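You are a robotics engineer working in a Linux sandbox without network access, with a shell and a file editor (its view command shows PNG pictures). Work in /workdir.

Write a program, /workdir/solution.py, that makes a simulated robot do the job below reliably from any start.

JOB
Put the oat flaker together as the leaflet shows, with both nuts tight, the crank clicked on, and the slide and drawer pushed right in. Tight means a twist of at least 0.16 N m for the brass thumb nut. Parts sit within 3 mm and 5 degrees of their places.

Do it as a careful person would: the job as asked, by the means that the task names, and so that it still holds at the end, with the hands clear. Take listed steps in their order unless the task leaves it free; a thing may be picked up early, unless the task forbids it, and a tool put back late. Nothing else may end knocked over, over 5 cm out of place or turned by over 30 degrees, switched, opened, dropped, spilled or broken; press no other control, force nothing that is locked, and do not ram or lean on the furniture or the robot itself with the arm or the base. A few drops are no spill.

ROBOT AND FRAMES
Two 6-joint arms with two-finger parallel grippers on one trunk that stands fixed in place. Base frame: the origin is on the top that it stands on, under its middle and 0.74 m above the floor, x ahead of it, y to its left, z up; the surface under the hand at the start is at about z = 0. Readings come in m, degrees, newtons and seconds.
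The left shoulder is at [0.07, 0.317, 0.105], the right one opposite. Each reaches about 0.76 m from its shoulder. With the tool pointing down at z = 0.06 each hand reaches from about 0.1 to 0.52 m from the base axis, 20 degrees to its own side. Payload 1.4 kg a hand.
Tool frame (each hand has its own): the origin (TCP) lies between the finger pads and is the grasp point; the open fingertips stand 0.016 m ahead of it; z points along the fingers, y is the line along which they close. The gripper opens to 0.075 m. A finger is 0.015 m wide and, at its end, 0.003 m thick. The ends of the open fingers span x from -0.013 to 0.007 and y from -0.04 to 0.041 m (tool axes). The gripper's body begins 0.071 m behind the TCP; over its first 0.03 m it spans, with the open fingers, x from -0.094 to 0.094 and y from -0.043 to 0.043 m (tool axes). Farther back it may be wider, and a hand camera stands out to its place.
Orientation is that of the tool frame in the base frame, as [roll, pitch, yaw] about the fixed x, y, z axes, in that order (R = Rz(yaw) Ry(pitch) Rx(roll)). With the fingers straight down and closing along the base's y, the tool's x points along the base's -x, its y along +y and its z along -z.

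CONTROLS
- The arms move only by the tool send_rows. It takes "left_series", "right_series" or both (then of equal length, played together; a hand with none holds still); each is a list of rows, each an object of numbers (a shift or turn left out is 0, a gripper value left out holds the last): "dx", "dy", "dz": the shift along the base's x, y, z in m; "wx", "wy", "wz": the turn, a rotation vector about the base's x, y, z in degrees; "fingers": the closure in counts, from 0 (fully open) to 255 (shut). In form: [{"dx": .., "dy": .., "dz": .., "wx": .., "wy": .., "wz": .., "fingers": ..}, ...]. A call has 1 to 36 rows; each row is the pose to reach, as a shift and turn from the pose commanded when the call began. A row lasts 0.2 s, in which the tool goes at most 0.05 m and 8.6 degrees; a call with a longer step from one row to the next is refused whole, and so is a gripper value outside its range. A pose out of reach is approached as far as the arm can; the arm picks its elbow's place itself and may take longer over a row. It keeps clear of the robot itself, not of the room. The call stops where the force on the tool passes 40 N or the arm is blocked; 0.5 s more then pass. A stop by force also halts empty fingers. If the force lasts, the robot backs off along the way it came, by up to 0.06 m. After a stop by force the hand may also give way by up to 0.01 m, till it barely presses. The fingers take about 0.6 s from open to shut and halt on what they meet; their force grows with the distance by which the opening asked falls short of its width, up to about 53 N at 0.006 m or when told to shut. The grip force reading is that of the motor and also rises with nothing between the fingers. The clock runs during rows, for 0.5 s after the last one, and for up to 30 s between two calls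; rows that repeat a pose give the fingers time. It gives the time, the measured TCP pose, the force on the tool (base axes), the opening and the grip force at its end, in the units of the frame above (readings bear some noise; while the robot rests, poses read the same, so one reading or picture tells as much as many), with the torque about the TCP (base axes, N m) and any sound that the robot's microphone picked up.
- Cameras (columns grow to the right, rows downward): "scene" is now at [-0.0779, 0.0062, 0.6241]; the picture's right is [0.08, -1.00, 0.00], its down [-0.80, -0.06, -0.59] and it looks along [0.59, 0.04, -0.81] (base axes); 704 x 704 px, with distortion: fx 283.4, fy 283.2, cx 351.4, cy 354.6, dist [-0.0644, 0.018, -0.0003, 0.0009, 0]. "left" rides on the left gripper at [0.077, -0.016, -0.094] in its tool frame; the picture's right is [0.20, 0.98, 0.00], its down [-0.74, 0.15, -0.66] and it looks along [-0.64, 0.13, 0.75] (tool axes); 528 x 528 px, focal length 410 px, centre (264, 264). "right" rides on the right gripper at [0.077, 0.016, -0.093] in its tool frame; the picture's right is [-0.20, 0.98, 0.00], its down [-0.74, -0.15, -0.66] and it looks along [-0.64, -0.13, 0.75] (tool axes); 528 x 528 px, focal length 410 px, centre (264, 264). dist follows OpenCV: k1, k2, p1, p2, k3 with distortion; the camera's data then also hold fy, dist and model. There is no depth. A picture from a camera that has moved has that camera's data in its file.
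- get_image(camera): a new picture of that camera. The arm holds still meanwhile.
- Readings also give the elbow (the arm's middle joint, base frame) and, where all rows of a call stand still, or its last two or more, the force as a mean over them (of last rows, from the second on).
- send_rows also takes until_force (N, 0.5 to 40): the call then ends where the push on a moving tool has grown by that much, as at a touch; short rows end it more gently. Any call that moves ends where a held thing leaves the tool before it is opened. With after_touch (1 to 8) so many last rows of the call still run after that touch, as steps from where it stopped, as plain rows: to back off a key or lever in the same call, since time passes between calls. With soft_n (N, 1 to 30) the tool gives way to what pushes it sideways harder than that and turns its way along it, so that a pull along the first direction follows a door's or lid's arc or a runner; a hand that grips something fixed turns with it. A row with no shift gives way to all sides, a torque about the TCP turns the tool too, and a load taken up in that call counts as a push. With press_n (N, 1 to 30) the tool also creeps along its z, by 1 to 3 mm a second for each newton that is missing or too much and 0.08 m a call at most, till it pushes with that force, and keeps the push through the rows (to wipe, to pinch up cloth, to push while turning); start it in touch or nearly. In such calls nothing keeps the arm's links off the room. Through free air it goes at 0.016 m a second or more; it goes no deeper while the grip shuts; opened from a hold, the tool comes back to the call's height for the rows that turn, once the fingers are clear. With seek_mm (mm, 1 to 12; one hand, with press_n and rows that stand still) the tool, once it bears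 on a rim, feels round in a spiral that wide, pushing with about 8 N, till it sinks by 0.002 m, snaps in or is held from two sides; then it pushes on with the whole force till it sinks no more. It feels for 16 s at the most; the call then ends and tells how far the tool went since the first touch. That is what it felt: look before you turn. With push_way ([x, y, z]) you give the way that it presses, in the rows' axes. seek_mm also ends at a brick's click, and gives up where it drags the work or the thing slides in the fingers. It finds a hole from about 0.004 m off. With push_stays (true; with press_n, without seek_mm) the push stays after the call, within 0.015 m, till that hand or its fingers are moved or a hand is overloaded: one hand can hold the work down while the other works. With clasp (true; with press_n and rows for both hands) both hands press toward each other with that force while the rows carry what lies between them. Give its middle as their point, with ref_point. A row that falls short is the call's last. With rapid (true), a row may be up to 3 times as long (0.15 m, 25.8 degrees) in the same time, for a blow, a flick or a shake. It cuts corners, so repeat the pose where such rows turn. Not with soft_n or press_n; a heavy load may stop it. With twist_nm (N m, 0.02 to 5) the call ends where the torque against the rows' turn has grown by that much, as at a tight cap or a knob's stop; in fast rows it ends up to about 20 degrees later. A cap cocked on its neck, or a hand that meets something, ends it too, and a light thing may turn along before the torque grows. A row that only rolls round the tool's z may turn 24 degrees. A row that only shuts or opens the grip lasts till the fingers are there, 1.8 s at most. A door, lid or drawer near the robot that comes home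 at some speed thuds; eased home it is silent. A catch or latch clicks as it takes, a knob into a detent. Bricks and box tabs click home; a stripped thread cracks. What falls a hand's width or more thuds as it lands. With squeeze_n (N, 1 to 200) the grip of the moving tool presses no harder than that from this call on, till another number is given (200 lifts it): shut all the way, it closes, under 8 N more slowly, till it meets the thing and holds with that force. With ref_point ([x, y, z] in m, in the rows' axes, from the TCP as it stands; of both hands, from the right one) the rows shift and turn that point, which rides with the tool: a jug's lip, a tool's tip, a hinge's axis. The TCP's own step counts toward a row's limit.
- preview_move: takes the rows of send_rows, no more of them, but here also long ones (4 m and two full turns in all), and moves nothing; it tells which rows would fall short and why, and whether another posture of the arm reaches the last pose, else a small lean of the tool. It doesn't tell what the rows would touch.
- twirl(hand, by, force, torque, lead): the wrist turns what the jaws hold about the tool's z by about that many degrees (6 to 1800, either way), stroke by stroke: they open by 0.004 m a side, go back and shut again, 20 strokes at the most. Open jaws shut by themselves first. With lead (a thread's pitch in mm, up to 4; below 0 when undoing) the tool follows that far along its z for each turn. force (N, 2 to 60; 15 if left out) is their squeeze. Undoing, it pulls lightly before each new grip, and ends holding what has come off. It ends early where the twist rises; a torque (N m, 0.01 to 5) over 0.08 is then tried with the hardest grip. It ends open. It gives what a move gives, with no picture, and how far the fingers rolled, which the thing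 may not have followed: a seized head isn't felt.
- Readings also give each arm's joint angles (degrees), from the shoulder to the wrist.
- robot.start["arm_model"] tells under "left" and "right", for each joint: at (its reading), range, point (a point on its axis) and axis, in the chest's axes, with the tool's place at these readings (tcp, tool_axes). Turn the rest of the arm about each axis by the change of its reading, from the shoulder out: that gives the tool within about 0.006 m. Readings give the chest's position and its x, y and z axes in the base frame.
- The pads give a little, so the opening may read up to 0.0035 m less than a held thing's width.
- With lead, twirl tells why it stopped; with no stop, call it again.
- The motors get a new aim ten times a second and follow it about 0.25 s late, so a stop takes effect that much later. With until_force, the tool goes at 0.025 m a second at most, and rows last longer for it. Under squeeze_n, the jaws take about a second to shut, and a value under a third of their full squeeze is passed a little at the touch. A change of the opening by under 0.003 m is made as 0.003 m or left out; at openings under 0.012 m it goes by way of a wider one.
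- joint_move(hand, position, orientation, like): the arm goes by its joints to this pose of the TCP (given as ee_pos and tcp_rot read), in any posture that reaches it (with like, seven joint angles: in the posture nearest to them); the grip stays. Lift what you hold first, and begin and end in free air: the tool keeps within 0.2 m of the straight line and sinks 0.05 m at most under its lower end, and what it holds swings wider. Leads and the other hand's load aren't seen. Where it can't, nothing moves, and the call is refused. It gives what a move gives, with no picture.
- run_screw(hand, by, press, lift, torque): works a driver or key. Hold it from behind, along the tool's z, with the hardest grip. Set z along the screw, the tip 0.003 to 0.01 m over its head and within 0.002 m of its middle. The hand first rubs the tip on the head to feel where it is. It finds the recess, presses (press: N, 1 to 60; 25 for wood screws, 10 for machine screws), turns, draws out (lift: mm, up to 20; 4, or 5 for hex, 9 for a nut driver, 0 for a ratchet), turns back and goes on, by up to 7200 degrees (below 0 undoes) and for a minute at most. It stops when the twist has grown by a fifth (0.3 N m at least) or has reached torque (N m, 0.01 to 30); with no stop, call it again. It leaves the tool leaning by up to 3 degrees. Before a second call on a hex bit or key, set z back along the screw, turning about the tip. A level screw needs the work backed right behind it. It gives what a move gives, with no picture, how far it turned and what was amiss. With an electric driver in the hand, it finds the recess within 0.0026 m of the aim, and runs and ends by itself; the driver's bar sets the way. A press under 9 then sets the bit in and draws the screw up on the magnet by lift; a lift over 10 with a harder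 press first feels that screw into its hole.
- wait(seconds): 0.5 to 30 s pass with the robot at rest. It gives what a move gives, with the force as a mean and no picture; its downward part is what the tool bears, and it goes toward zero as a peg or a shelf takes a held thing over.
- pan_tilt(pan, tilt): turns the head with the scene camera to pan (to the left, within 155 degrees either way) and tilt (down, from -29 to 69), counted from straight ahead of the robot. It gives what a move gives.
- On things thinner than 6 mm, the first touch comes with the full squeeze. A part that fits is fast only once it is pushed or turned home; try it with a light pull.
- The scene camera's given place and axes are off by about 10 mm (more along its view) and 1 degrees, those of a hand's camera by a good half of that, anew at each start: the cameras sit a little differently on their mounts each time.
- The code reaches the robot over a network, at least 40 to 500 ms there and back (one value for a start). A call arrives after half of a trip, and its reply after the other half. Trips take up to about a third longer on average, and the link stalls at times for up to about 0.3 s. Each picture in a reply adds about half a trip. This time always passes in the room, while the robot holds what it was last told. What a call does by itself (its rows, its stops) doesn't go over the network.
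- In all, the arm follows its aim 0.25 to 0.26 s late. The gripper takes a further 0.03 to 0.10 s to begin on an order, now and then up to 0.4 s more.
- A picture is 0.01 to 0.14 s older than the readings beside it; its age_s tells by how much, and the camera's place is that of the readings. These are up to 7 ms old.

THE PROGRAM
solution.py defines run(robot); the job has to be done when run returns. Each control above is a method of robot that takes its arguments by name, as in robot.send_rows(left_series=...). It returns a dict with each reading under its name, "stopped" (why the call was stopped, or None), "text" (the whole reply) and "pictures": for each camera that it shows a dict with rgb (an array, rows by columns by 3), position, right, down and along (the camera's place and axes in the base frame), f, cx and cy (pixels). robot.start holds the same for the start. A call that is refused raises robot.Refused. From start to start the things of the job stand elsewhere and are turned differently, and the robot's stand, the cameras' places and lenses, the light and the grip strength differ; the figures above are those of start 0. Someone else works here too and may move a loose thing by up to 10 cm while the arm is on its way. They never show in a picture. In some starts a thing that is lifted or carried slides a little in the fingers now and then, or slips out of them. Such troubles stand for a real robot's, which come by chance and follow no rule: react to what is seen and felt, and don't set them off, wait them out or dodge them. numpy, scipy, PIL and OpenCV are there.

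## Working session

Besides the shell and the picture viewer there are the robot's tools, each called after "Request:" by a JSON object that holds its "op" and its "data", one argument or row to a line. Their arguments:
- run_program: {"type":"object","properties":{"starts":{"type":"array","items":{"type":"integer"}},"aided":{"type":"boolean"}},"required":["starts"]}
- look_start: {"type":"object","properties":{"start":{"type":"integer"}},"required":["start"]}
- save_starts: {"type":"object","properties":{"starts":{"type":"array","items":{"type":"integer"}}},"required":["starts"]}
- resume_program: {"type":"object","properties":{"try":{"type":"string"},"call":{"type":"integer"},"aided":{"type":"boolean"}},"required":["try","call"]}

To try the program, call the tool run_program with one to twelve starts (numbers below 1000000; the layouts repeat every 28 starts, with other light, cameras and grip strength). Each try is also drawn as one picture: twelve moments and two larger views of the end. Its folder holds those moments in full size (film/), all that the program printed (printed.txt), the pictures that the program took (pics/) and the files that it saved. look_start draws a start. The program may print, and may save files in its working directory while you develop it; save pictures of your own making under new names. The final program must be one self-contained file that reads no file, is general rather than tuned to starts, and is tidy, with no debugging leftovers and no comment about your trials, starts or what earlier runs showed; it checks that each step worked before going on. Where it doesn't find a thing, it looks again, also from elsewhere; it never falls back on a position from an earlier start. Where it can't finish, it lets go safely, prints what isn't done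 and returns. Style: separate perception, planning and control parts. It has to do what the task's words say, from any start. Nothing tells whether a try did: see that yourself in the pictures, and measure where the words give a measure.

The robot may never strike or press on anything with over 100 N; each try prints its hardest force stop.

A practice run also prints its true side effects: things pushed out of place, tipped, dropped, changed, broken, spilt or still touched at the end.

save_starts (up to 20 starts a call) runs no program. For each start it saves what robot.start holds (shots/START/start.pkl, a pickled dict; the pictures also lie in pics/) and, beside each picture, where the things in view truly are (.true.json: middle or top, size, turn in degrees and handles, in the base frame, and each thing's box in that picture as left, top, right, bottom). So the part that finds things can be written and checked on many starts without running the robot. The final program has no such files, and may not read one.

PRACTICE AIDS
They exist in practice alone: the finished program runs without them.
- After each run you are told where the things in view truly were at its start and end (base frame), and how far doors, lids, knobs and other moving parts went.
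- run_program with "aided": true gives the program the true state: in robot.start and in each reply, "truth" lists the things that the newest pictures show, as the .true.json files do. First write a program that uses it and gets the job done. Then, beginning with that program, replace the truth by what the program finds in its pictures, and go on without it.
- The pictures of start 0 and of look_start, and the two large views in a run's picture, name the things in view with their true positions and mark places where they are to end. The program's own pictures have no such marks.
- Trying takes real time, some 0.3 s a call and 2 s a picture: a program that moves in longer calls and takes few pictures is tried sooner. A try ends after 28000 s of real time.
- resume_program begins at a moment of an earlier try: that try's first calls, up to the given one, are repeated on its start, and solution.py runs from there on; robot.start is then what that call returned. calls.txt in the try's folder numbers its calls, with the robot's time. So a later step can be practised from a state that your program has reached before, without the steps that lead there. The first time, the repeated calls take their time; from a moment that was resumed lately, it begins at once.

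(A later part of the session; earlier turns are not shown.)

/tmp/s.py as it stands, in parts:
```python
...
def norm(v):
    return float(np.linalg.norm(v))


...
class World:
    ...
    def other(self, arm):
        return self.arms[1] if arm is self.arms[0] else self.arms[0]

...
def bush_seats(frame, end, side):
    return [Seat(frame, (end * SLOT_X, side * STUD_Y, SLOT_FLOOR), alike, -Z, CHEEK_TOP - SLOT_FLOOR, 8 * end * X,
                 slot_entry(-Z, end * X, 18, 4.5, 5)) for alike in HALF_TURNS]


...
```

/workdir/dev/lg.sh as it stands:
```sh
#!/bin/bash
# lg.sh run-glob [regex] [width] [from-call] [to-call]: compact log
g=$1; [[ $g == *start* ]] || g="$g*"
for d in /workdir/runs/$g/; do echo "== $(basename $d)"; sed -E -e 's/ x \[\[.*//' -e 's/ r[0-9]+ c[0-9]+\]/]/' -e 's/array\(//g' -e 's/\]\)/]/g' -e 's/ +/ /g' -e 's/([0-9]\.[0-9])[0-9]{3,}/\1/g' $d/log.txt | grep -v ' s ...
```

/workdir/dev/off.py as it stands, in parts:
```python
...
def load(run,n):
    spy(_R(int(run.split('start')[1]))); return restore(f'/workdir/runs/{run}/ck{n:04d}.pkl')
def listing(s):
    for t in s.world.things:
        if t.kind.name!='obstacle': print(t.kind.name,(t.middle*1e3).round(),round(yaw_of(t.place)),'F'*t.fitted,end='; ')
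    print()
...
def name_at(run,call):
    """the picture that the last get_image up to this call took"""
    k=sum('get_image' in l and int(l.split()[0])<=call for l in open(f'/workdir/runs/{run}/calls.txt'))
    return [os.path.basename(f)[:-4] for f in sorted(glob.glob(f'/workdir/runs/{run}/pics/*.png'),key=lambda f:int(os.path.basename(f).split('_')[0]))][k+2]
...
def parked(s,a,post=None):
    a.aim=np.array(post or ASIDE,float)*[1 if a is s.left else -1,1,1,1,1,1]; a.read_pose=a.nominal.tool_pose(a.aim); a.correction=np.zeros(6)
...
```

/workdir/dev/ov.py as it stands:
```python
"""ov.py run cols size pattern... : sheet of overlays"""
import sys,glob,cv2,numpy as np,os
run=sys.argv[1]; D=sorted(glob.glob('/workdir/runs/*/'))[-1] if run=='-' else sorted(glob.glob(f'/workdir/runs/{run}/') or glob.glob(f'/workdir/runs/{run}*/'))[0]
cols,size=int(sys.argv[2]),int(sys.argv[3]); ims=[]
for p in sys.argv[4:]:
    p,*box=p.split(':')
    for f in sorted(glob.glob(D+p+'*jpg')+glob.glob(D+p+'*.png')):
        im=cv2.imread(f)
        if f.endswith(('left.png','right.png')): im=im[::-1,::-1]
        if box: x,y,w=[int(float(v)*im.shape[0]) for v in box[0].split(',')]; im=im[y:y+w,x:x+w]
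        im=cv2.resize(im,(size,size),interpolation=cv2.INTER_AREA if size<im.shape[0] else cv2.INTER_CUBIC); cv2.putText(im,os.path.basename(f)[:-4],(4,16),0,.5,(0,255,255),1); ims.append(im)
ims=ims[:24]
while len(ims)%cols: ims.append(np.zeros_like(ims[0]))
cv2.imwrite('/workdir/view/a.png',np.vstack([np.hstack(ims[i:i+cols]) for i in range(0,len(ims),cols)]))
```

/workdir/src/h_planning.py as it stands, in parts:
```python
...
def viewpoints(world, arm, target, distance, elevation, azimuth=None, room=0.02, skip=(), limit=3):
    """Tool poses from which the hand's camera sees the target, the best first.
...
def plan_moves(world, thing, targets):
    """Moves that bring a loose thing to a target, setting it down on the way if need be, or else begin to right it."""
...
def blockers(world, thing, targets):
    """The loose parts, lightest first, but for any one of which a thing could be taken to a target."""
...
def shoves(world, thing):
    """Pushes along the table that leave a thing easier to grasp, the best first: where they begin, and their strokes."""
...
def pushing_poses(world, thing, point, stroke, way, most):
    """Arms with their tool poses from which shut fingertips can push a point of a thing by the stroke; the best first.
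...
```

```bash
cd /workdir; cat src/h_planning.py
```

```text
# =====================================================================================
# Planning: room around the arms, paths, places to look from, grasps
# =====================================================================================

LINK_SPHERES = np.array([  # link; how far along it and out from it; radius
    (0, 60, 0, 40), (0, 130, 0, 40), (0, 200, 0, 42), (1, 0, 0, 56), (1, 22, 38, 54), (1, 55, 48, 52), (1, 95, 38, 44),
    (1, 135, 28, 44), (1, 175, 18, 44), (1, 215, 9, 46), (2, 0, 0, 48), (2, 35, 40, 40), (2, 74, 0, 40), (2, 74, 40, 40),
    (2, 74, 68, 38)])
LINK_RADII = LINK_SPHERES[:, 3] * MM


def link_points(links):
    """The centres of the spheres that cover an arm, for rows of its shoulder, elbow, pitch joint and wrist."""
    along = np.diff(links, axis=1)
    along /= np.linalg.norm(along, axis=2, keepdims=True)
    across = np.cross(along[:, :1], along[:, 1:2])
    out = np.cross(along, across / np.maximum(np.linalg.norm(across, axis=2, keepdims=True), 1e-9))
    k = LINK_SPHERES[:, 0]
    return links[:, k] + MM * (LINK_SPHERES[:, 1:2] * along[:, k] + LINK_SPHERES[:, 2:3] * out[:, k])


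def placed_points(poses, spheres):
    return np.einsum("nij,sj->nsi", poses[:, :3, :3], spheres[:, :3]) + poses[:, None, :3, 3]


class Space:
    """The room that one arm has: the table, all things but the skipped ones, and the other arm.

    The robot itself keeps its hands well away from its own body; the guarded spheres of the hand and the
    posts are a rough stand-in for that, and the caution is added to them.  Loose things are placed less
    surely and are easily upset, so all but the fingers give them a wider berth.
    """

    FAR = 0.06
    GUARDED = np.array([(-20, 0, -50, 127), (94, 0, -74, 76), (-65, 0, -117, 134)]) * MM

    def __init__(self, world, arm, skip=(), alone=False, caution=0.0):
        self.arm, self.kin, self.caution = arm, arm.kin, caution
        self.bodies = [(thing.shape, inverse(thing.pose), thing.middle, world.is_loose(thing)) for thing in world.things
                       if thing.holder is not arm and thing not in skip]
        other = world.other(arm)
        T, links = other.kin.chain(other.joints)
        feet = [(*a.kin.mount[:2, 3], z, 0.06) for a in world.arms for z in (0.02, 0.09)]
        spheres = other.spheres()[other.spheres()[:, 3] > 0.003]
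        self.balls = np.array(feet) if alone else np.vstack([
            feet, np.c_[link_points(links)[0], LINK_RADII], np.c_[placed_points(T, spheres)[0], spheres[:, 3]]])
        self.posts = [(a.kin.mount[:3, 3], 0.088 * Z, 0.0) for a in world.arms]
        self.posts += [(-0.095 * X, 0.7 * Z, -0.005), (0 * X, 0.072 * Z, -0.024)]
        if not alone:
            self.posts.append((links[0, 0], links[0, 1] - links[0, 0], -0.015))

    def guard_gap(self, poses):
        points, gaps = placed_points(poses, self.GUARDED), []
        for foot, span, radius in self.posts:
            nearest = foot + np.clip((points - foot) @ span / (span @ span), 0, 1)[..., None] * span
            gaps.append(np.linalg.norm(points - nearest, axis=2) - self.GUARDED[:, 3] - radius)
        return np.min(gaps, axis=(0, 2)) - self.caution

    def distance(self, points, radii):
        """The gaps that rows of spheres have."""
        flat, radii = points.reshape(-1, 3), np.tile(radii, len(points))
        gap, widened = np.minimum(flat[:, 2] - radii, self.FAR), radii + np.clip(0.6 * (radii - 0.005), 0, 0.006)
        tree = cKDTree(flat, balanced_tree=False, compact_nodes=False)
        for shape, back, middle, loose in self.bodies:
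            near = np.array(tree.query_ball_point(middle, shape.radius + 2 * self.FAR), int)
            local, sizes = apply(back, flat[near]), (widened if loose else radii)[near]
            beyond = np.maximum(np.maximum(shape.low - local, local - shape.high), 0)
            close = np.sqrt((beyond * beyond).sum(1)) - sizes < gap[near]
            near = near[close]
            gap[near] = np.minimum(gap[near], shape.distance(local[close]) - sizes[close])
        low, high = flat.min(0) - 2 * self.FAR, flat.max(0) + 2 * self.FAR
        for ball in self.balls[((self.balls[:, :3] > low - 0.06) & (self.balls[:, :3] < high + 0.06)).all(1)]:
            away = flat - ball[:3]
            gap = np.minimum(gap, np.sqrt((away * away).sum(1)) - radii - ball[3])
        return gap.reshape(len(points), -1)

    def shows(self, eye, target):
        """Whether nothing stands between two points."""
        line = eye + np.linspace(0, 0.88, 25)[:, None] * (target - eye)
        return self.distance(line[None], np.zeros(len(line))).min() > 0.004

    def gaps(self, joints, spheres):
        """For rows of joints: where these spheres of the hand and those of the links are, their gaps, and the guard gap."""
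        T, links = self.kin.chain(joints)
        hand, arm = placed_points(T, spheres), link_points(links)
        points = np.concatenate([hand, arm[:, 2:]], 1)
        gaps = self.distance(points, np.r_[spheres[:, 3], LINK_RADII[2:]])
        for k in range(4):
            own = np.linalg.norm(hand - arm[:, k, None], axis=2) - spheres[:, 3] - LINK_RADII[k]
            gaps[:, :len(spheres)] = np.minimum(gaps[:, :len(spheres)], own)
        return points, gaps, self.guard_gap(T)

    def room(self, joints, spheres):
        """The least gap for each row of joints; a small guard gap is a drawback but no bar."""
        _, gaps, guard = self.gaps(joints, spheres)
        return np.minimum(gaps.min(1), np.interp(guard, [-0.1, -0.04, 0, 0.025, 0.07], [-0.01, 0.0005, 0.002, 0.01, self.FAR]))


class PathPlanner:
    """Finds joint paths from a start to a goal for one arm, whose hand and load are given as spheres in the tool frame.

    Every sphere keeps the margin, save near an end of the path where it has less room than that.
    """

    WEIGHTS = np.array([1, 1, 1, 0.7, 0.6, 0.4])

    def __init__(self, space, spheres, start, goal, margin, random):
        self.space, self.kin, self.spheres, self.margin, self.random = space, space.kin, spheres, margin, random
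        self.ends = np.array([start, goal])
        self.end_points, gaps, guard = space.gaps(self.ends, spheres)
        self.end_gaps, self.end_guard = np.minimum(gaps - 0.003, gaps / 2), guard - 0.003

    def path(self):
        """Closely spaced rows of joints, or None."""
        route = self.ends if self._free(*self.ends) else self._shortest(self._via_points(), 40)
        if route is None:
            points = self._explore()
            route = None if points is None else self._shortest(points, len(points) ** 2)
        return None if route is None else np.vstack([self._line(a, b) for a, b in zip(route, route[1:])])

    def _line(self, a, b):
        return a + (b - a) * np.linspace(0, 1, int(np.abs((b - a) * self.WEIGHTS).max() / 1.5) + 2)[:, None]

    def _clear(self, rows):
        points, gaps, guard = self.space.gaps(rows, self.spheres)
        away = np.linalg.norm(points[:, None] - self.end_points, axis=3)
        needed = np.minimum(self.margin, (self.end_gaps + 0.2 * away).min(1))
        guarded = (self.end_guard + (0.2 + 8 * self.space.caution) * away[..., 0]).min(1)
        return (gaps >= needed).all(1) & (guard >= np.minimum(self.margin + 0.014, guarded))

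    def _free(self, a, b):
        rows = self._line(a, b)
        return self._clear(rows[1::5]).all() and self._clear(rows).all()

    def _within_limits(self, rows):
        return np.clip(rows, np.maximum(self.kin.low + 2, [-360, -360, 32, -360, -360, -360]), self.kin.high - 2)

    def _strewn(self, count):
        """Rows of joints about the straight line between the ends, mostly higher up."""
        along = self.ends[0] + self.random.random((count, 1)) * (self.ends[1] - self.ends[0])
        return along + self.random.normal([0, -12, -12, 0, 0, 0], [15, 15, 15, 15, 10, 10], (count, 6))

    def _via_points(self):
        found = list(self._strewn(25))
        for T in self.kin.chain(self.ends)[0]:
            ways = (-T[:3, 2], Z, -X, X, Y, -Y)
            joints, slack = self.kin.solve([pose(d * way) @ T for way in ways for d in (0.02, 0.05, 0.1)])
            found += list(joints[slack > 0])
        for q in np.linspace(*self.ends, 5):
            found += [q - [0, up, bend, 0, 0, 0] for up, bend in ((8, 8), (15, 5), (5, 20), (20, 25), (35, 10), (25, -15))]
        found = self._within_limits(found)
        return found[self._clear(found)]

    def _explore(self):
        """Grows a tree of short steps from each end till the two can be joined; gives the points on that way, or None."""
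        trees, parents = [self.ends[:1], self.ends[1:]], [[-1], [-1]]
        for side in (0, 1) * 120:
            own, other = trees[side], trees[1 - side]
            nearby = own[self.random.integers(len(own), size=16)] + self.random.normal(0, 8, (16, 6)) / self.WEIGHTS
            targets = np.vstack([self._strewn(8), nearby, other[self.random.integers(len(other), size=4)]])
            lengths, nearest = cKDTree(own * self.WEIGHTS).query(targets * self.WEIGHTS)
            reached = self._within_limits(own[nearest] + (targets - own[nearest]) * 7 / np.maximum(lengths, 7)[:, None])
            free = self._clear(reached)
            if not free.any():
                continue
            free[free] = self._clear(np.vstack(np.linspace(own[nearest[free]], reached[free], 4)[1:3])).reshape(2, -1).all(0)
            trees[side] = np.vstack([own, reached[free]])
            parents[side] += list(nearest[free])
            lengths, nearest = cKDTree(other * self.WEIGHTS).query(reached[free] * self.WEIGHTS)
            for k in np.argsort(lengths)[:2]:
                if self._free(reached[free][k], other[nearest[k]]):
                    branches = [[len(own) + k], [nearest[k]]][::1 - 2 * side]
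                    for branch, parent in zip(branches, parents):
                        while branch[-1] > 0:
                            branch.append(parent[branch[-1]])
                    return np.vstack([tree[branch] for tree, branch in zip(trees, branches)])
        return None

    def _shortest(self, points, tries):
        """The cheapest route between the ends by way of some points; edges are only tested when a route needs them."""
        nodes = np.vstack([self.ends, points])
        cost = np.linalg.norm((nodes[:, None] - nodes) * self.WEIGHTS, axis=2) + 5
        tested = set()
        for _ in range(tries):
            total, before = dijkstra(cost, indices=0, return_predecessors=True)
            if not np.isfinite(total[1]):
                return None
            route = [1]
            while route[-1] != 0:
                route.append(before[route[-1]])
            for edge in zip(route, route[1:]):
                if edge not in tested and not self._free(nodes[edge[0]], nodes[edge[1]]):
                    cost[edge] = cost[edge[::-1]] = 0
                    break
                tested.update((edge, edge[::-1]))
            else:
                return nodes[route[::-1]]
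        return None


VIEW_TURNS = np.array([turn(Z, yaw) @ turn(Y, -pitch) @ turn(X, lean) @ FINGERS_DOWN for yaw in range(-180, 180, 15)
                       for pitch in range(-30, 61, 10) for lean in range(-45, 46, 15)])


def viewpoints(world, arm, target, distance, elevation, azimuth=None, room=0.02, skip=(), limit=3):
    """Tool poses from which the hand's camera sees the target, the best first.

    The camera should look down by the elevation and, if one is given, toward the azimuth.
    """
    ranges = distance * np.array([1.0, 1.15, 1.35])
    poses = np.repeat(VIEW_TURNS, len(ranges), axis=0)
    ranges = np.tile(ranges, len(VIEW_TURNS))
    sight = poses[:, :3, :3] @ arm.camera[:3, :3] @ unit([0, -0.17, 1])
    eyes = target - sight * ranges[:, None]
    poses[:, :3, 3] = eyes - poses[:, :3, :3] @ arm.camera[:3, 3]
    q, slack = arm.kin.solve(poses)
    cost = np.abs(np.degrees(np.arcsin(-sight[:, 2])) - elevation) + 60 * (ranges / distance - 1)
    cost += 0.04 * np.abs(q - arm.joints).sum(1) + 0.1 * np.abs(q[:, 4] - 90)
    if azimuth is not None:
        cost += 0.7 * np.abs(wrap(np.degrees(np.arctan2(sight[:, 1], sight[:, 0])) - azimuth))
    order = np.flatnonzero((slack > 3) & np.isfinite(arm.penalties(poses)))
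    order = order[np.argsort(cost[order])]
    space, spheres, found = Space(world, arm), arm.spheres(None if world.load(arm) else Arm.FULL_OPENING), []
    hiding = Space(world, arm, skip, alone=True)
    for batch in np.array_split(order, max(1, len(order) // 25)):
        if len(batch) == 0 or len(found) >= limit:
            break
        found += [poses[i] for i in batch[space.room(q[batch], spheres) > room] if hiding.shows(eyes[i], target)]
    return found[:limit]


def paced(kin, joints, room):
    """Thins a dense joint path out to rows of one time step each, shorter where there is little room."""
    poses = kin.chain(joints)[0]
    moves = np.diff(poses[:, :3, 3], axis=0)
    turned = Rotation.from_matrix(poses[1:, :3, :3] @ poses[:-1, :3, :3].transpose(0, 2, 1)).magnitude()
    lengths = np.maximum(np.linalg.norm(moves, axis=1), 0.33 * turned)
    time = np.r_[0, np.cumsum(lengths / np.clip(0.012 + 0.9 * np.minimum(room[1:], room[:-1]), 0.012, 0.044) + 1e-9)]
    ticks = np.linspace(0, time[-1], int(time[-1]) + 2)[1:]
    return np.stack([np.interp(ticks, time, column) for column in joints.T], 1)


class Stop:
    """A pose of a thing where it is taken or left.

    way is the shift that takes the thing or the open hand clear of there, and gap is how far each finger opens.
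    The route lists poses that the thing passes through in the hand, the farthest first, and the mouth
    is a point that the hand's camera should see from the first of them.
    """

    def __init__(self, place, way, gap, route=None, mouth=None):
        self.place, self.way, self.gap, self.mouth = place, np.asarray(way, float), gap, mouth
        self.route = route or [pose(way) @ place]

    def admits(self, tools):
        return np.ones(len(tools), bool)

    def backed_off(self, tools, part=1.0):
        """Tool poses moved along the way, save that an open hand goes backward instead of across its fingers."""
        across = (tools[..., :3, 1] @ self.way)[..., None]
        ways = self.way - across * tools[..., :3, 1] - np.abs(across) * tools[..., :3, 2]
        moved = np.array(tools)
        moved[..., :3, 3] += part * norm(self.way) * ways / (np.linalg.norm(ways, axis=-1, keepdims=True) + 1e-9)
        return moved


Move = collections.namedtuple("Move", "arm grasp source target")


def table_stop(thing, place):
    height = np.ptp(apply(place, thing.shape.corners)[:, 2])
    return Stop(place, Z * (0.012 + min(height, 0.022)), 0.006)


class Grasping:
    """Rates the grasps of one thing, for one arm."""

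    def __init__(self, world, arm, thing):
        self.arm, self.kind = arm, thing.kind
        self.space = Space(world, arm, [thing], alone=True)
        self.known = {}

    def costs(self, stop):
        """What each grasp costs at a stop, as far as is known; infinite where it cannot be done."""
        if stop not in self.known:
            tools = stop.place @ self.kind.grasps
            q, slack = self.arm.kin.solve(tools)
            camera = tools[:, 2] @ self.arm.nominal_camera[:, 3]
            guard = self.space.guard_gap(tools)
            able = (slack > 2.5) & (camera > 0.022) & (guard > -0.04) & stop.admits(tools)
            for poses in [place @ self.kind.grasps for place in stop.route] + [stop.backed_off(tools)]:
                slack[able] = np.minimum(slack[able], self.arm.kin.solve(poses[able])[1])
                able &= slack > 2.5
            lean = np.degrees(np.arccos(np.clip(-tools[:, 2, 2], -1, 1)))
            cost = self.kind.costs / 2 + 0.3 * np.maximum(10 - slack, 0) + 0.02 * np.abs(q[:, 4] - 90) + 0.03 * lean
            cost += 20 * max(0.0, norm((stop.place - self.arm.kin.mount)[:2, 3]) - 0.42) + 200 * np.maximum(-guard, 0)
            cost += self.arm.penalties(tools)
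            if stop.mouth is not None:
                cameras = stop.route[0] @ self.kind.grasps @ self.arm.nominal_camera
                sight = stop.mouth - cameras[:, :3, 3]
                cost += 6 * ((sight * cameras[:, :3, 2]).sum(1) < 0.8 * np.linalg.norm(sight, axis=1))
            self.known[stop] = np.where(able, cost, np.inf), set()
        return self.known[stop][0]

    def check(self, stop, grasp):
        """Adds the costs for want of room and of a view to one grasp; tells whether that was still to do."""
        costs, checked = self.known[stop]
        if grasp in checked:
            return False
        checked.add(grasp)
        tool = stop.place @ self.kind.grasps[grasp]
        joints = self.arm.kin.solve([stop.backed_off(tool, part) for part in (0, 0.3, 0.6, 1)])[0]
        room = self.space.room(joints, self.arm.spheres(self.kind.widths[grasp] + 2 * stop.gap)).min()
        if room > 0 and len(stop.route) > 1:
            joints = self.arm.kin.solve(np.array(stop.route) @ self.kind.grasps[grasp])[0]
            room = min(room, self.space.room(joints, self.arm.spheres(self.kind.widths[grasp])).min())
        if room > 0 and stop.mouth is None:
            eye = (stop.backed_off(tool) @ self.arm.nominal_camera)[:3, 3]
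            costs[grasp] += 0 if self.space.shows(eye, apply(stop.place, self.kind.shape.middle)) else 3
        costs[grasp] += np.inf if room < 0.0005 else 1500 * max(0.003 - room, 0) + 150 * max(0.01 - room, 0)
        return True

    def able(self, stop, grasps=None):
        """Whether any of the grasps can be done at a stop."""
        costs = self.costs(stop)
        for grasp in np.argsort(costs) if grasps is None else grasps:
            if np.isfinite(costs[grasp]):
                self.check(stop, grasp)
                if np.isfinite(costs[grasp]):
                    return True
        return False


def cheapest_moves(graspings, source, targets, halts=(), limit=np.inf, direct=True):
    """The cheapest chain of moves from the source to a target, by way of halts on the table; or None."""
    if not targets or not any(grasping.able(source) for grasping in graspings):
        return None
    stops = [source, *halts, *targets]
    first_target, size = 1 + len(halts), len(graspings[0].kind.grasps)

    def row(k):
        return np.concatenate([grasping.costs(stops[k]) for grasping in graspings])

    costs = np.array([row(k) for k in range(len(stops))])
    links = np.array([(costs + costs[k]).min(1) for k in range(len(stops))]) + 10
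    for _ in range(1200):
        links[first_target:] = np.inf
        links[0, first_target:] += 0 if direct else np.inf
        total, before = dijkstra(links, indices=0, return_predecessors=True)
        chain = [first_target + int(np.argmin(total[first_target:]))]
        if not total[chain[0]] < limit:
            return None
        while chain[0] != 0:
            chain.insert(0, before[chain[0]])
        moves, changed = [], set()
        for a, b in zip(chain, chain[1:]):
            which, grasp = divmod(int(np.argmin(costs[a] + costs[b])), size)
            moves.append(Move(graspings[which].arm, grasp, stops[a], stops[b]))
            changed.update(k for k in (a, b) if graspings[which].check(stops[k], grasp))
        if not changed:
            return moves
        for k in changed:
            costs[k] = row(k)
            links[k] = links[:, k] = (costs + costs[k]).min(1) + 10
    return None


def free_spots(world, thing, count, shunned):
    """Points on the table, within easy reach and apart from each other and the shunned ones, where a thing has room."""
    spots = np.array([(x, y, 0.0) for x in np.arange(0.14, 0.47, 0.02) for y in np.arange(-0.5, 0.51, 0.02)])
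    for point in shunned:
        spots = spots[np.linalg.norm((spots - point)[:, :2], axis=1) > 0.15 + thing.shape.radius]
    others = [other for other in world.things if other is not thing]
    others += [obstacle(world.frame.place, (-100, 70), (-155, -80), (0, 130))]
    room = np.min([other.distance(spots + z * Z) for other in others for z in (0.005, 0.05, 0.1)], 0) - thing.shape.radius
    reach = np.array([np.linalg.norm(spots - arm.kin.mount[:3, 3], axis=1) for arm in world.arms])
    merit = np.minimum(room, 0.08) - 0.5 * np.abs(reach.min(0) - 0.3) + 0.03 * (reach.max(0) < 0.42)
    merit[(room < 0.012) | (reach.min(0) < 0.2)] = -np.inf
    chosen = []
    while len(chosen) < count and np.isfinite(merit.max()):
        chosen.append(spots[np.argmax(merit)])
        merit[np.linalg.norm(spots - chosen[-1], axis=1) < 0.1] = -np.inf
    return chosen


def table_halts(world, thing, poses, shunned=()):
    """Stops on the table for a thing that is to lie in one of these ways."""
    return [table_stop(thing, thing.kind.at(spot, yaw, lying)) for spot in free_spots(world, thing, 6, shunned)
            for lying in poses for yaw in thing.kind.yaws(lying, 22.5)]


def toppling_poses(thing):
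    """Poses, not too far turned from a tumbled thing's, from which it falls into one that is nearer to upright."""
    kind, up = thing.kind, thing.place[2, :3]
    poses = {tuple(T[2, :3].round()): T for T in (lying @ alike for lying in kind.lying for alike in kind.alike)}
    tipped = [T @ turn(np.cross(up, T[2, :3]), 20) for T in poses.values()
              if abs(up @ T[2, :3]) < 0.5 and (T[2, :3] - up) @ kind.lying[0][2, :3] > 0.5]
    if not tipped and up[2] < -0.9:
        tipped = [turn(Y, 65 * side) for side in BOTH]
    return [on_table(kind.shape, T) for T in tipped]


def plan_moves(world, thing, targets):
    """Moves that bring a loose thing to a target, setting it down on the way if need be, or else begin to right it."""
    graspings = [Grasping(world, arm, thing) for arm in world.arms]
    source, toppling = table_stop(thing, thing.place), toppling_poses(thing)
    as_it_lies = [thing.place] if toppling else []
    return (cheapest_moves(graspings, source, targets, limit=26)
            or cheapest_moves(graspings, source, targets, table_halts(world, thing, thing.kind.halting))
            or cheapest_moves(graspings, source, table_halts(world, thing, toppling), table_halts(world, thing, as_it_lies)))


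def plan_removal(world, thing, point):
    """The move that sets a loose thing down well away from a point, as a list; or None."""
    graspings = [Grasping(world, arm, thing) for arm in world.arms]
    halts = table_halts(world, thing, thing.kind.lying[:1], shunned=[point])
    return cheapest_moves(graspings, table_stop(thing, thing.place), halts)


def blockers(world, thing, targets):
    """The loose parts, lightest first, but for any one of which a thing could be taken to a target."""
    near = [other for other in world.movable() if 0 < norm(other.middle - thing.middle) < other.shape.radius + 0.15]
    for other in sorted(near, key=lambda each: WEIGHTS[each.kind.name]):
        world.things.remove(other)
        moves = plan_moves(world, thing, targets)
        world.things.append(other)
        if moves:
            yield other


def shoves(world, thing):
    """Pushes along the table that leave a thing easier to grasp, the best first: where they begin, and their strokes."""
    graspings = [Grasping(world, arm, thing) for arm in world.arms]
    points = np.maximum(apply(thing.place, thing.shape.spheres[:, :3]), [-1, -1, 0.004])
    spots, rated = np.array(free_spots(world, thing, 6, ())), []
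    for way in (T[:3, 0] for T in turns(Z, 22.5)):
        start = thing.middle * [1, 1, 0] + 0.008 * Z + way * (((points - thing.middle) @ way).min() - 0.012)
        for length in (0.015, 0.03, 0.05, 0.08):
            if graspings[0].space.distance(points[None] + length * way, np.zeros(len(points))).min() < 0.001:
                break
            stops = [table_stop(thing, spun(thing, yaw, length * way)) for yaw in (-30, 0, 30)]
            ease = sum(any(grasping.able(stop) for grasping in graspings) for stop in stops)
            remote = np.linalg.norm(spots - thing.middle - length * way, axis=1).min(initial=1)
            rated.append((ease - 5 * remote, start, (length + 0.01) * way))
    return [row[1:] for row in sorted(rated, key=lambda row: -row[0])]


def plan_retaking(world, thing, seat):
    """Moves that take a part which sits badly and put it into its seat anew; or None."""
    graspings = [Grasping(world, arm, thing) for arm in world.arms]
    return cheapest_moves(graspings, Stop(thing.place, seat.way, seat.gap), [seat])


def stops_in_reach(world, thing, stops):
    """The stops that a held thing can be taken to as it is held, the best first."""
    grasping = Grasping(world, thing.holder, thing)
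    return sorted((stop for stop in stops if grasping.able(stop, [thing.grasp])),
                  key=lambda stop: grasping.costs(stop)[thing.grasp])


def turning_strokes(world, nut, step=8):
    """The arm, and its tool poses in the nut's frame, for the longest clockwise stroke round a nut."""
    best = (-np.inf, None, None)
    for arm in world.arms:
        space = Space(world, arm, [nut], alone=True)
        outward = np.degrees(np.arctan2(*(nut.middle - arm.kin.mount[:3, 3])[1::-1])) - yaw_of(nut.place)
        for lean in (10, 15, 20, 25, 30, 35):
            grasp = shift(z=0.008) @ turn(Y, -lean) @ FINGERS_DOWN @ shift(z=-FINGERTIP)
            tools = np.array([turn(Z, outward - angle) @ grasp for angle in np.arange(-7, 8) * step])
            joints, slack = arm.kin.solve(nut.place @ tools)
            able = (slack > 4) & (space.room(joints, arm.spheres(0.034)) > 0.002)
            runs, count = ndimage.label(able)
            if count:
                tools = tools[runs == np.argmax(np.bincount(runs[able]))]
                best = max(best, (len(tools) * step - lean, arm, tools), key=lambda row: row[0])
    return best[1:]


def in_the_way(world, zone, places, but):
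    """The loose parts that a shape would come close to in any of some poses."""
    points = placed_points(np.array(places), zone.spheres).reshape(-1, 3)
    return [thing for thing in world.movable() if thing is not but and thing.distance(points).min() < 0.008]


PUSH_POINT = np.array([0.001, 0, FINGERTIP])
PUSH_TURNS = np.array([turn(Z, yaw) @ turn(Y, -pitch) @ FINGERS_DOWN @ turn(Z, roll) for yaw in range(-180, 180, 15)
                       for pitch in range(5, 91, 10) for roll in range(-180, 180, 30)])


def pushing_poses(world, thing, point, stroke, way, most):
    """Arms with their tool poses from which shut fingertips can push a point of a thing by the stroke; the best first.

    The hand comes from as far off as the way says, and slants against the stroke by so much at the most.
    """
    slant = np.degrees(np.arccos(np.clip(PUSH_TURNS[:, :3, 2] @ unit(stroke), -1, 1)))
    tools, slant = pose(point) @ PUSH_TURNS[slant <= most] @ pose(-PUSH_POINT), slant[slant <= most]
    found = []
    for arm in world.arms:
        spheres, able, cost = arm.spheres(0), np.arange(len(tools)), slant.copy()
        around, pushed = Space(world, arm, [thing], alone=True), spheres[spheres[:, 2] < 0.005]
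        for step in (0 * stroke, stroke, stroke / 2, way):
            joints, slack = arm.kin.solve(pose(step) @ tools[able])
            able, joints = able[slack > 5], joints[slack > 5]
            if len(able):
                room = around.room(joints, spheres)
                own = placed_points(inverse(thing.pose) @ tools[able], pushed)
                own = (thing.shape.distance(own.reshape(-1, 3)).reshape(len(able), -1) - pushed[:, 3]).min(1)
                cost[able] += 800 * np.maximum(0.012 - room, 0) + 0.5 * np.maximum(12 - slack[slack > 5], 0)
                able = able[(room > 0.003) & (own > 0.002)]
        found += [(cost[k], arm, tools[k]) for k in able]
    return [row[1:] for row in sorted(found, key=lambda row: row[0])[:3]]
```

```bash
cd /workdir; cat > /tmp/a.py <<'E'
exec(open('/workdir/dev/off.py').read())
s=load('059_start71',209); listing(s)
for c in (216,219,223,228): print(c,name_at('059_start71',c))
E
python3 /tmp/a.py; python3 - <<'E'
import json,glob
for f in sorted(glob.glob('/workdir/runs/059_start71/pics/000*')): print(f)
E
cat /workdir/runs/059_start71/printed.txt | tail -5
```

```text
frame [333.   1.  79.] 0 ; slide [ 342. -271.    9.] 34 ; nut [ 119. -192.    8.] 0 ; full guard block [300. 313.  33.] 164 ; nut [ 140. -106.    8.] 1 ; drawer [ 313. -421.   28.] 119 ; bush [325.  52. 119.] 0 F; hopper [ 513. -210.   56.] 94 ; clamp [249. 453.  12.] 129 ; bush [356. -50. 119.] 0 F; leaflet [648. 304. 132.] 1 ; clamp [482. 460.  12.] 95 ; lid [ 466. -427.   19.] 2 ; bowl [ 662. -537.   37.] 2 ; bush [356.  52. 119.] 0 F; full roller rest [471. 135.  19.] -2 ; crank [ 322. -148.   10.] -38 ; 
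216 250_scene
219 253_left
223 257_scene
228 262_left
/workdir/runs/059_start71/pics/000_left.json
/workdir/runs/059_start71/pics/000_left.png
/workdir/runs/059_start71/pics/000_right.json
/workdir/runs/059_start71/pics/000_right.png
/workdir/runs/059_start71/pics/000_scene.json
/workdir/runs/059_start71/pics/000_scene.png
Gave up: the bush is not where it lay.
Not done: front right bush, short roller, long roller, back guard, front guard, left clamp, right clamp, left nut, right nut, crank, hopper, slide, drawer, lid.
```

```bash
cd /workdir; python3 dev/ov.py 059_start71 3 500 pics/250_scene pics/253_left pics/262_left; grep -n -i "bush" runs/059_start71/printed.txt | head; ls shots/15/pics; python3 - <<'E'
import json
for t in json.load(open('/workdir/shots/15/pics/000_scene.true.json')) if True else []:
    print(t if not isinstance(t,dict) else {k:t[k] for k in t if k!='box'})
E
```

```text
1:Gave up: the bush is not where it lay.
2:Not done: front right bush, short roller, long roller, back guard, front guard, left clamp, right clamp, left nut, right nut, crank, hopper, slide, drawer, lid.
000_left.json
000_left.png
000_left.true.json
000_right.json
000_right.png
000_right.true.json
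000_scene.json
000_scene.png
000_scene.true.json
time_s
things
```

View /workdir/view/a.png

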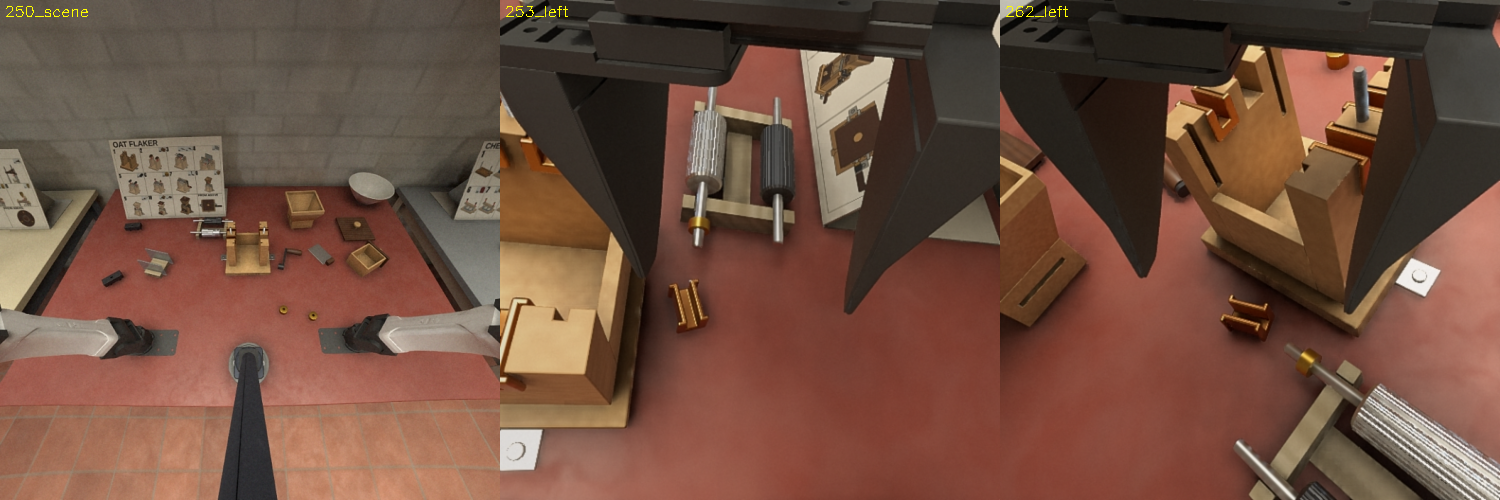

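```bash
cd /workdir; cat > /tmp/a.py <<'E'
exec(open('/workdir/dev/off.py').read())
s=load('059_start71',209)
b=s.world.add('bush',KINDS['bush'].at(np.array([.432,.005,0]),10,KINDS['bush'].lying[0]))
for a in s.arms:
    parked(s,s.world.other(a))
    for d in (0.14+1.5*b.shape.radius,0.22,0.28):
        t=time.time(); v=viewpoints(s.world,a,b.middle,d,50,None,0.02,[b]); print(a.side,round(d,3),len(v),[round(norm((T@a.camera)[:3,3]-b.middle),3) for T in v],round(time.time()-t,1))
for yaw in (0,10,45,90,135):
    b.place=KINDS['bush'].at(np.array([.432,.005,0]),yaw,KINDS['bush'].lying[0])
    t=time.time(); m=plan_moves(s.world,b,bush_seats(s.world.frame,-1,-1)); print(yaw,m and [(x.arm.side,x.grasp) for x in m],round(time.time()-t,1))
    if not m: print([o.kind.name for o in blockers(s.world,b,bush_seats(s.world.frame,-1,-1))], [ (st.round(3),sk.round(3)) for st,sk in shoves(s.world,b) if pushing_poses(s.world,b,st,sk,0.035*Z,125)][:3])
E
python3 /tmp/a.py
```

```text
left 0.172 0 [] 0.8
left 0.22 3 [0.253, 0.253, 0.297] 0.2
left 0.28 3 [0.28, 0.28, 0.322] 0.1
right 0.172 1 [0.172] 0.7
right 0.22 3 [0.297, 0.297, 0.297] 0.2
right 0.28 3 [0.28, 0.28, 0.28] 0.0
0 [('left', 64)] 0.2
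10 [('right', 68)] 0.1
45 None 0.2
[] [(array([ 0.42, -0.02,  0.01]), array([0.01, 0.04, 0.  ])), (array([ 0.42, -0.01,  0.01]), array([0.04, 0.04, 0.  ])), (array([ 0.42, -0.01,  0.01]), array([0.03, 0.03, 0.  ]))]
90 [('left', 178), ('right', 68)] 0.5
135 None 0.2
[] [(array([ 0.42, -0.02,  0.01]), array([0.01, 0.04, 0.  ])), (array([ 0.42, -0.02,  0.01]), array([0.02, 0.06, 0.  ])), (array([ 0.43, -0.02,  0.01]), array([0.  , 0.03, 0.  ]))]
```

```bash
cd /workdir; for n in 75 77; do N=40 dev/lg.sh 059_start$n 'TROUBLE|BUG|no path|shove|retrace|leant|thud|stopped in|found|moves (slide)' 190; done
```

```text
== 059_start75
[10 18s] found bowl 0.99 [ 690.34 -529.86 37. ]
[561 838s] TROUBLE right nut the nut does not catch on its thread
[750 1177s] moves slide [ 251.3 -280.72 8.59] [('left', 6, [ 0.64, 0.01, -0.77], [269.35, 1.35])]
[759 1197s] ODD send_rows {'the left forearm leant on something, up to 4 N': ''}
[760 1198s] TROUBLE slide the hand cannot get at the slide
[767 1213s] moves slide [ 247.19 -279.83 8.6 ] [('right', 15, [ 0., 0., -1.], [148. , 48.96]), ('left', 6, [ 0.64, 0.01, -0.77], [269.35, 1.35])]
[777 1231s] call send_rows {} stopped: stopped in row 6 (right hand): the held thing left the tool; the commanded pose is now the measured one | stopped in row 6 (right hand): the held thing
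[777 1231s] TROUBLE slide an arm was stopped: stopped in row 6 (right hand): the held thing left the tool; the commanded pose is now the measured one
[784 1243s] found slide 1.02 [ 351.13 -132.96 8.6 ]
[791 1268s] shove slide [ 347.63 -134.28 8.61] [-83.15 -34.44 0. ] right [-0.29 0.5 -0.82]
[806 1307s] shove slide [ 289.14 -136.25 8.6 ] [ 34.44 -83.15 0. ] left [ 0.64 -0.64 -0.42]
[826 1361s] shove slide [ 294.07 -139.77 8.6 ] [ 34.44 -83.15 0. ] left [ 0.78 -0.45 -0.42]
[847 1420s] shove slide [ 289.28 -145.63 8.59] [-83.15 34.44 0. ] right [-0.23 0.88 -0.42]
[864 1464s] shove slide [ 290.57 -139.3 8.6 ] [ 34.44 -83.15 0. ] left [ 0.78 -0.45 -0.42]
[881 1501s] TROUBLE slide the slide is not where it lay
[888 1517s] found slide 1.49 [ 287.42 -137.52 8.6 ]
[897 1550s] shove slide [ 290.1 -135.27 8.6 ] [ 34.44 -83.15 0. ] left [ 0.78 -0.45 -0.42]
[917 1601s] shove slide [ 290.42 -139.16 8.6 ] [ 34.44 -83.15 0. ] left [ 0.78 -0.45 -0.42]
[938 1660s] shove slide [ 289.08 -142.65 8.59] [-83.15 34.44 0. ] right [-0.29 0.5 -0.82]
[947 1672s] moves slide [234.67 -96.66 8.6 ] [('right', 23, [-0.25, 0.59, -0.77], [148. , 48.96]), ('left', 6, [ 0.64, 0.01, -0.77], [269.35, 1.35])]
[966 1704s] moves slide [161.77 19.05 8.6 ] [('left', 6, [ 0.64, 0.01, -0.77], [269.35, 1.35])]
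[969 1704s] moves slide [161.77 19.05 8.6 ] [('left', 14, [ 0., 0., -1.], [257.83, 477.83]), ('left', 6, [ 0.64, 0.01, -0.77], [269.35, 1.35])]
[987 1728s] moves slide [277.66 499.2 8.6 ] [('left', 6, [ 0.64, 0.01, -0.77], [269.35, 1.35])]
== 059_start77
[180 296s] found bush 1.17 [425.06 -51.87 10.55]
[191 339s] shove bush [425.04 -50.99 10.55] [ -0. -25. 0.] left [-0.18 -0.68 -0.71]
[204 377s] shove bush [424.29 -71.33 10.55] [15.31 36.96 0. ] right [ 0.45 0.78 -0.42]
[217 430s] shove bush [420.33 -46.38 10.55] [ 15.31 -36.96 0. ] left [-0.29 -0.5 -0.82]
[266 511s] call send_rows {} stopped: stopped in row 11 (right hand): the held thing left the tool; the commanded pose is now the measured one | stopped in row 11 (right hand): the held thin
[266 511s] TROUBLE front right bush an arm was stopped: stopped in row 11 (right hand): the held thing left the tool; the commanded pose is now the measured one
[277 531s] found bush 1.41 [443.67 -70.89 10.54]
[775 1405s] moves slide [ 325.56 -275.56 8.59] [('right', 15, [ 0., 0., -1.], [148. , 48.96]), ('left', 8, [ 0.5 , 0. , -0.87], [262.27, -0.36])]
[794 1442s] moves slide [159.48 18.76 8.6 ] [('left', 8, [ 0.5 , 0. , -0.87], [262.27, -0.36])]
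[894 1593s] call send_rows {} stopped: stopped in row 4 (right hand): the held thing left the tool; the commanded pose is now the measured one | stopped in row 4 (right hand): the held thing
```

```bash
cd /workdir; N=40 dev/lg.sh 059_start77 '.' 190 880 910; N=40 dev/lg.sh 059_start83 '.' 220 845 880
```

```text
== 059_start77
[882 1573s] fit sight drawer 0.72/727 frame 0.69/390
[882 1573s] hover [ 0.01 0.18 0.35 0.48 -0.23 -0.03] [ 0. -0. 0.]
[883 1578s] entered 0 short 1.4 [-1.41 -1.53 -2.92 -0.6 0.4 -0.08] [ 1.7 2.4 -0.3]
[884 1580s] sunk 1.5 short -0.6 [ 0.55 0.72 1.69 0.18 0.14 -0.01] [-1.7 -3.1 -2.5]
[889 1582s] fit inspect drawer 0.65/652 frame 0.68/438
[889 1582s] error drawer [-46.72 0.96 -0.27 0.73 0.35 -0.54]
[894 1593s] call send_rows {} stopped: stopped in row 4 (right hand): the held thing left the tool; the commanded pose is now the measured one | stopped in row 4 (right hand): the held thing
[901 1611s] fit align frame 0.56/241 drawer 0.52/173
[903 1616s] pushed 3 None [-2.16 0.53 -5.65 0.9 0.91 -0.74] [-5.4 1.8 -0.3]
[904 1618s] pushed 7 None [-1.27 1.52 -5.8 1.13 0.82 -0.6 ] [-10.2 1.1 -0.9]
== 059_start83
[845 1616s] fit sight drawer 0.67/404 frame 0.74/78
[847 1618s] fit sight drawer 0.66/404 frame 0.69/78
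[847 1618s] hover [-2.22 -0.37 -1.35 0.41 -0.15 0.2 ] [0. 0. 0.]
[848 1623s] entered 0 short 1.3 [-1.38 1.79 -0.02 0.24 0.02 0.13] [-2.1 -1.9 -1.6]
[849 1624s] sunk 1.5 short 0.7 [-0.69 -0.01 0.84 -0.09 0. 0.01] [-3.1 -3.9 -1.9]
[853 1628s] fit inspect drawer 0.52/483 frame 0.61/202
[853 1628s] error drawer [-51.04 -0.91 0.28 0.04 0.13 -0.19]
[858 1638s] fit align frame 0.70/225 drawer 0.75/142
[860 1645s] pushed 3 None [-5. -4.09 0.63 -2.29 -0.85 0.69] [-28.3 -12.1 14.6]
[861 1646s] pushed 7 None [-4.42 -4.68 0.92 -2.24 -0.88 0.56] [-32. -12.2 16.3]
[862 1647s] call send_rows {} stopped: stopped in row 2 (right hand): the force on the tool passed its limit at 46 N (the readings are from after the stop); the commanded pose is now the measured one | stops so far: 1, t
[868 1656s] fit inspect drawer 0.51/345 frame 0.65/479
[868 1656s] error drawer [ 0.51 0.71 0.54 -0.12 -1.67 -0.15]
[868 1656s] CHECKPOINT drawer
[871 1664s] fit locate lid lid 0.62/297
[871 1664s] moves lid [ 461.59 -383.34 19.36] [('right', 99, [ 0.31, 0.56, -0.77], [342.72, -99.21])]
[875 1670s] fit before grasp lid 0.68/199
[877 1674s] closed 24.5 25.8 [ 0.26 -0.52 0.95 0.06 -0.09 0.11] [-1.3 0.2 1.4]
[879 1676s] fit sight lid 0.54/213
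```

```bash
cd /workdir; cat src/i_control.py
```

```text
# =====================================================================================
# Control: one arm, with its friction and its errors made up for
# =====================================================================================


class Trouble(Exception):
    """A step has failed; it may be worth trying again."""


class Barred(Trouble):
    """An arm has no way to a pose, and has not moved."""


class Arm:
    """Poses here are where the tool truly is, as far as the cameras have shown."""

    FRICTION = np.array([0.23, 0.34, 0.45, 0.41, 0.33, 0.28])
    BACKLASH = np.array([0.13, 0.02, 0.0, 0.0, 0.0, 0.02])
    STIFFNESS = np.array([80, 80, 80, 10, 10, 10.0])
    FULL_OPENING = 0.075

    def __init__(self, robot, side):
        self.robot, self.side = robot, side
        self.nominal = Kinematics(robot.start["arm_model"][side])
        self.kin = Kinematics(self.nominal.description, Kinematics.USUAL_ERRORS)
        self.heading, self.trend, self.correction = np.zeros((3, 6))
        self.weight, self.centre, self.refused, self.snapped = 0.0, np.zeros(3), [], False
        self.note(robot.start)
        self.nominal_camera = self.camera = inverse(self.read_pose) @ camera_pose(robot.start["pictures"][side])
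        self.command, self.aim, self.trail, self.adrift = self.read_pose, self.joints, self.joints[None], np.inf

    def note(self, reply):
        rotation = Rotation.from_euler("xyz", reply[self.side + "_tcp_rot"], degrees=True).as_matrix()
        self.read_pose = pose(reply[self.side + "_ee_pos"], rotation)
        self.force = np.array(reply[self.side + "_ft_force"])
        self.torque = np.array(reply[self.side + "_wrist_torque"])
        self.opening, self.reply = reply[self.side + "_width"], reply
        self.snapped |= "snap" in str(reply.get("heard"))

    @property
    def joints(self):
        return self.nominal.solve(self.read_pose)[0][0] - self.BACKLASH * self.trend

    @property
    def pose(self):
        return displaced(self.kin.tool_pose(self.joints), self.correction)

    @property
    def goal(self):
        """The pose that the arm was last sent to."""
        return displaced(self.kin.tool_pose(self.aim), self.correction)

    @property
    def twist(self):
        """The torque that holds back the tool's roll: the mean of its reading and of what the joint's lag tells."""
        lag = np.radians(self.aim[5] - self.joints[5]) * self.trend[5]
        return (self.STIFFNESS[5] * lag + abs(self.torque @ self.read_pose[:3, 2])) / 2

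    def spheres(self, opening=None):
        opening = self.opening if opening is None else min(opening, self.FULL_OPENING)
        return hand_spheres(int(round(opening / MM)), int(self.nominal_camera[1, 3] / MM))

    def penalties(self, tools):
        """What it costs for each of some poses that the tool has met with trouble at or near it."""
        costs = np.zeros(len(tools))
        for T, penalty in self.refused:
            costs[(np.abs(tools - T)[:, :3] * [4, 4, 4, 22]).max(axis=(1, 2)) < 1] += penalty
        return costs

    def joints_for(self, poses):
        joints, slack = self.kin.solve([displaced(T, -self.correction) for T in poses])
        if slack.min() < -5:
            raise Trouble("the %s arm cannot reach" % self.side)
        return np.clip(joints, self.kin.low + 0.5, self.kin.high - 0.5)

    def bracing(self, joints, force, point):
        """By how much the joints' commands must lead for a point of the tool to push with a force."""
        places = self.kin.chain(joints + np.vstack([np.zeros(6), 0.01 * np.eye(6)]))[0] @ np.r_[point, 1]
        levers = (places[1:, :3] - places[0, :3]) / np.radians(0.01)
        return np.degrees(levers @ force / self.STIFFNESS)

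    def _commands(self, joints, leads):
        """The poses to send, and for each the row of joints that it belongs to."""
        ahead = []
        for q, lead in zip(joints, leads):
            self.heading, self.trend = np.clip(np.array([self.heading, self.trend]) + (q - self.aim) / 0.12, -1, 1)
            self.aim = q
            ahead.append(q + self.FRICTION * self.heading + lead)
        commands = [(self.command, 0)]
        for k, T in enumerate(self.nominal.chain(ahead)[0]):
            commands += [(step, k) for step in between(commands[-1][0], T, 0.049, 8.4)]
        return commands[1:]

    def _rows(self, poses):
        """Rows that lead through poses; their turns count on past half a turn."""
        steps = [np.zeros(6)]
        for T in poses:
            step = difference(self.command, T)
            steps.append(min(step, step - np.r_[0, 0, 0, 360 * unit(step[3:])], key=lambda each: norm(each - steps[-1])))
        return [dict(zip(("dx", "dy", "dz", "wx", "wy", "wz"), map(float, step))) for step in steps[1:]]

    def allows(self, joints):
        """Whether the robot would go through rows of joints; it keeps the arms away from itself."""
        picked = np.unique(np.linspace(len(joints) - 1, 0, 36).astype(int))
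        rows = self._rows(self.nominal.chain(joints[picked])[0])
        try:
            text = self.robot.preview_move(**{self.side + "_series": rows})["text"]
        except self.robot.Refused:
            return False
        if "fall short" in text: log("preview", len(joints), text[:5], text[text.find("("):][:100])  #D
        return "fall short" not in text

    def play(self, joints, opening=None, forces=None, point=(0, 0, 0), **options):
        """Leads the arm through rows of joints, pushing with the forces; gives the reason if it was stopped."""
        leads = np.zeros((len(joints), 6))
        if forces is not None:
            leads += [self.bracing(q, f, point) for q, f in zip(joints, np.broadcast_to(forces, (len(joints), 3)))]
        if self.weight:
            leads += [self.bracing(q, self.weight * Z, self.centre) for q in joints]
        grips = [{} if width is None else {"fingers": float(np.clip(255 * (1 - width / self.FULL_OPENING), 0, 255))}
                 for width in np.broadcast_to(opening, len(joints))]
        commands = self._commands(joints, leads)
        for first in range(0, len(commands), 36):
            part = commands[first:first + 36]
            rows = [dict(row, **grips[k]) for row, (_, k) in zip(self._rows(T for T, _ in part), part)]
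            stopped = self._send(rows, options)
            self.command, self.adrift = part[-1][0], self.adrift + 1
            if stopped:
                self.count_from_here()
                self.command, self.adrift = self.read_pose, np.inf
                return stopped
        return None

    def _send(self, rows, options):
        try:
            self.note(self.robot.send_rows(**{self.side + "_series": rows}, **options))
        except self.robot.Refused as refusal:
            return "refused (%s)" % refusal
        hindrance = next((key for key in self.reply if "out of reach" in key or "leant on" in key), None)
        if hindrance:
            self.refused.append((self.goal, np.inf))
        return self.reply["stopped"] or hindrance

    def count_from_here(self):
        """Has the next move made up for friction from where the joints are, not from where they were sent."""
        self.heading, self.aim = np.zeros(6), self.joints

    def anchor(self):
        """In free air, names the commanded pose outright, since stops and long chains of shifts leave it in doubt."""
        if self.adrift < 8:
            return
        angles = Rotation.from_matrix(self.command[:3, :3]).as_euler("xyz", degrees=True)
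        try:
            self.note(self.robot.joint_move(hand=self.side, position=self.command[:3, 3].tolist(),
                                            orientation=angles.tolist(), like=list(self.reply[self.side + "_joint angles"])))
            self.adrift = 0
        except self.robot.Refused:
            pass

    def through(self, poses, **options):
        return self.play(self.joints_for(poses), **options)

    def line(self, T, step=0.02, **options):
        return self.through(between(self.goal, T, step, 300 * step), **options)

    def fingers(self, opening, **options):
        return self.play([self.aim], opening, **options)

    def spread(self, opening):
        """Sets the empty fingers so far apart, unless they about are, or no opening is asked for."""
        if opening is not None and abs(self.opening - min(opening, self.FULL_OPENING)) > 0.0025:
            self.fingers(opening)

    def settle(self, T, **options):
        """Moves straight to a pose, slowly at the end so that the joints do not overshoot."""
        self.count_from_here()
        step = difference(T, self.goal)
        length = max(norm(step[:3]), norm(step[3:]) / 400, 1e-6)
        left = [d for d in (0.0, 0.002, 0.005, 0.01, 0.018, *np.arange(0.03, length, 0.02)) if d < length]
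        return self.through([displaced(T, step * d / length) for d in left[::-1]], **options)
```

```bash
cd /workdir; sed -n 884,897p runs/059_start77/calls.txt | cut -c1-200; ls runs/059_start77 | grep -E 'o08[89]|o09'; ls runs/059_start83 | grep -E 'o08[456]|ck08'; python3 dev/ov.py 059_start83 3 500 o0853 o0858 o0868
```

```text
884 1579.5 s send_rows
885 1580.4 s send_rows
886 1581.3 s send_rows
887 1582.2 s send_rows
888 1582.4 s get_image
889 1582.7 s get_image
890 1585.1 s preview_move
891 1590.2 s send_rows
892 1590.7 s preview_move
893 1591.8 s send_rows
894 1593.4 s send_rows
895 1594.7 s preview_move
896 1601.1 s send_rows
897 1602.0 s joint_move
o0882_sight.jpg
o0882_sight_b.jpg
o0889_inspect.jpg
o0889_inspect_b.jpg
o0901_align.jpg
o0911_inspect.jpg
o0917_inspect.jpg
o0920_locate_lid.jpg
o0924_before_grasp.jpg
o0928_sight.jpg
o0937_sight.jpg
o0937_sight_b.jpg
o0940_sight.jpg
o0940_sight_b.jpg
o0945_sight.jpg
o0945_sight_b.jpg
o0952_inspect.jpg
o0952_inspect_b.jpg
ck0815.pkl
ck0868.pkl
ck0898.pkl
o0845_sight.jpg
o0847_sight.jpg
o0853_inspect.jpg
o0858_align.jpg
o0868_inspect.jpg
```

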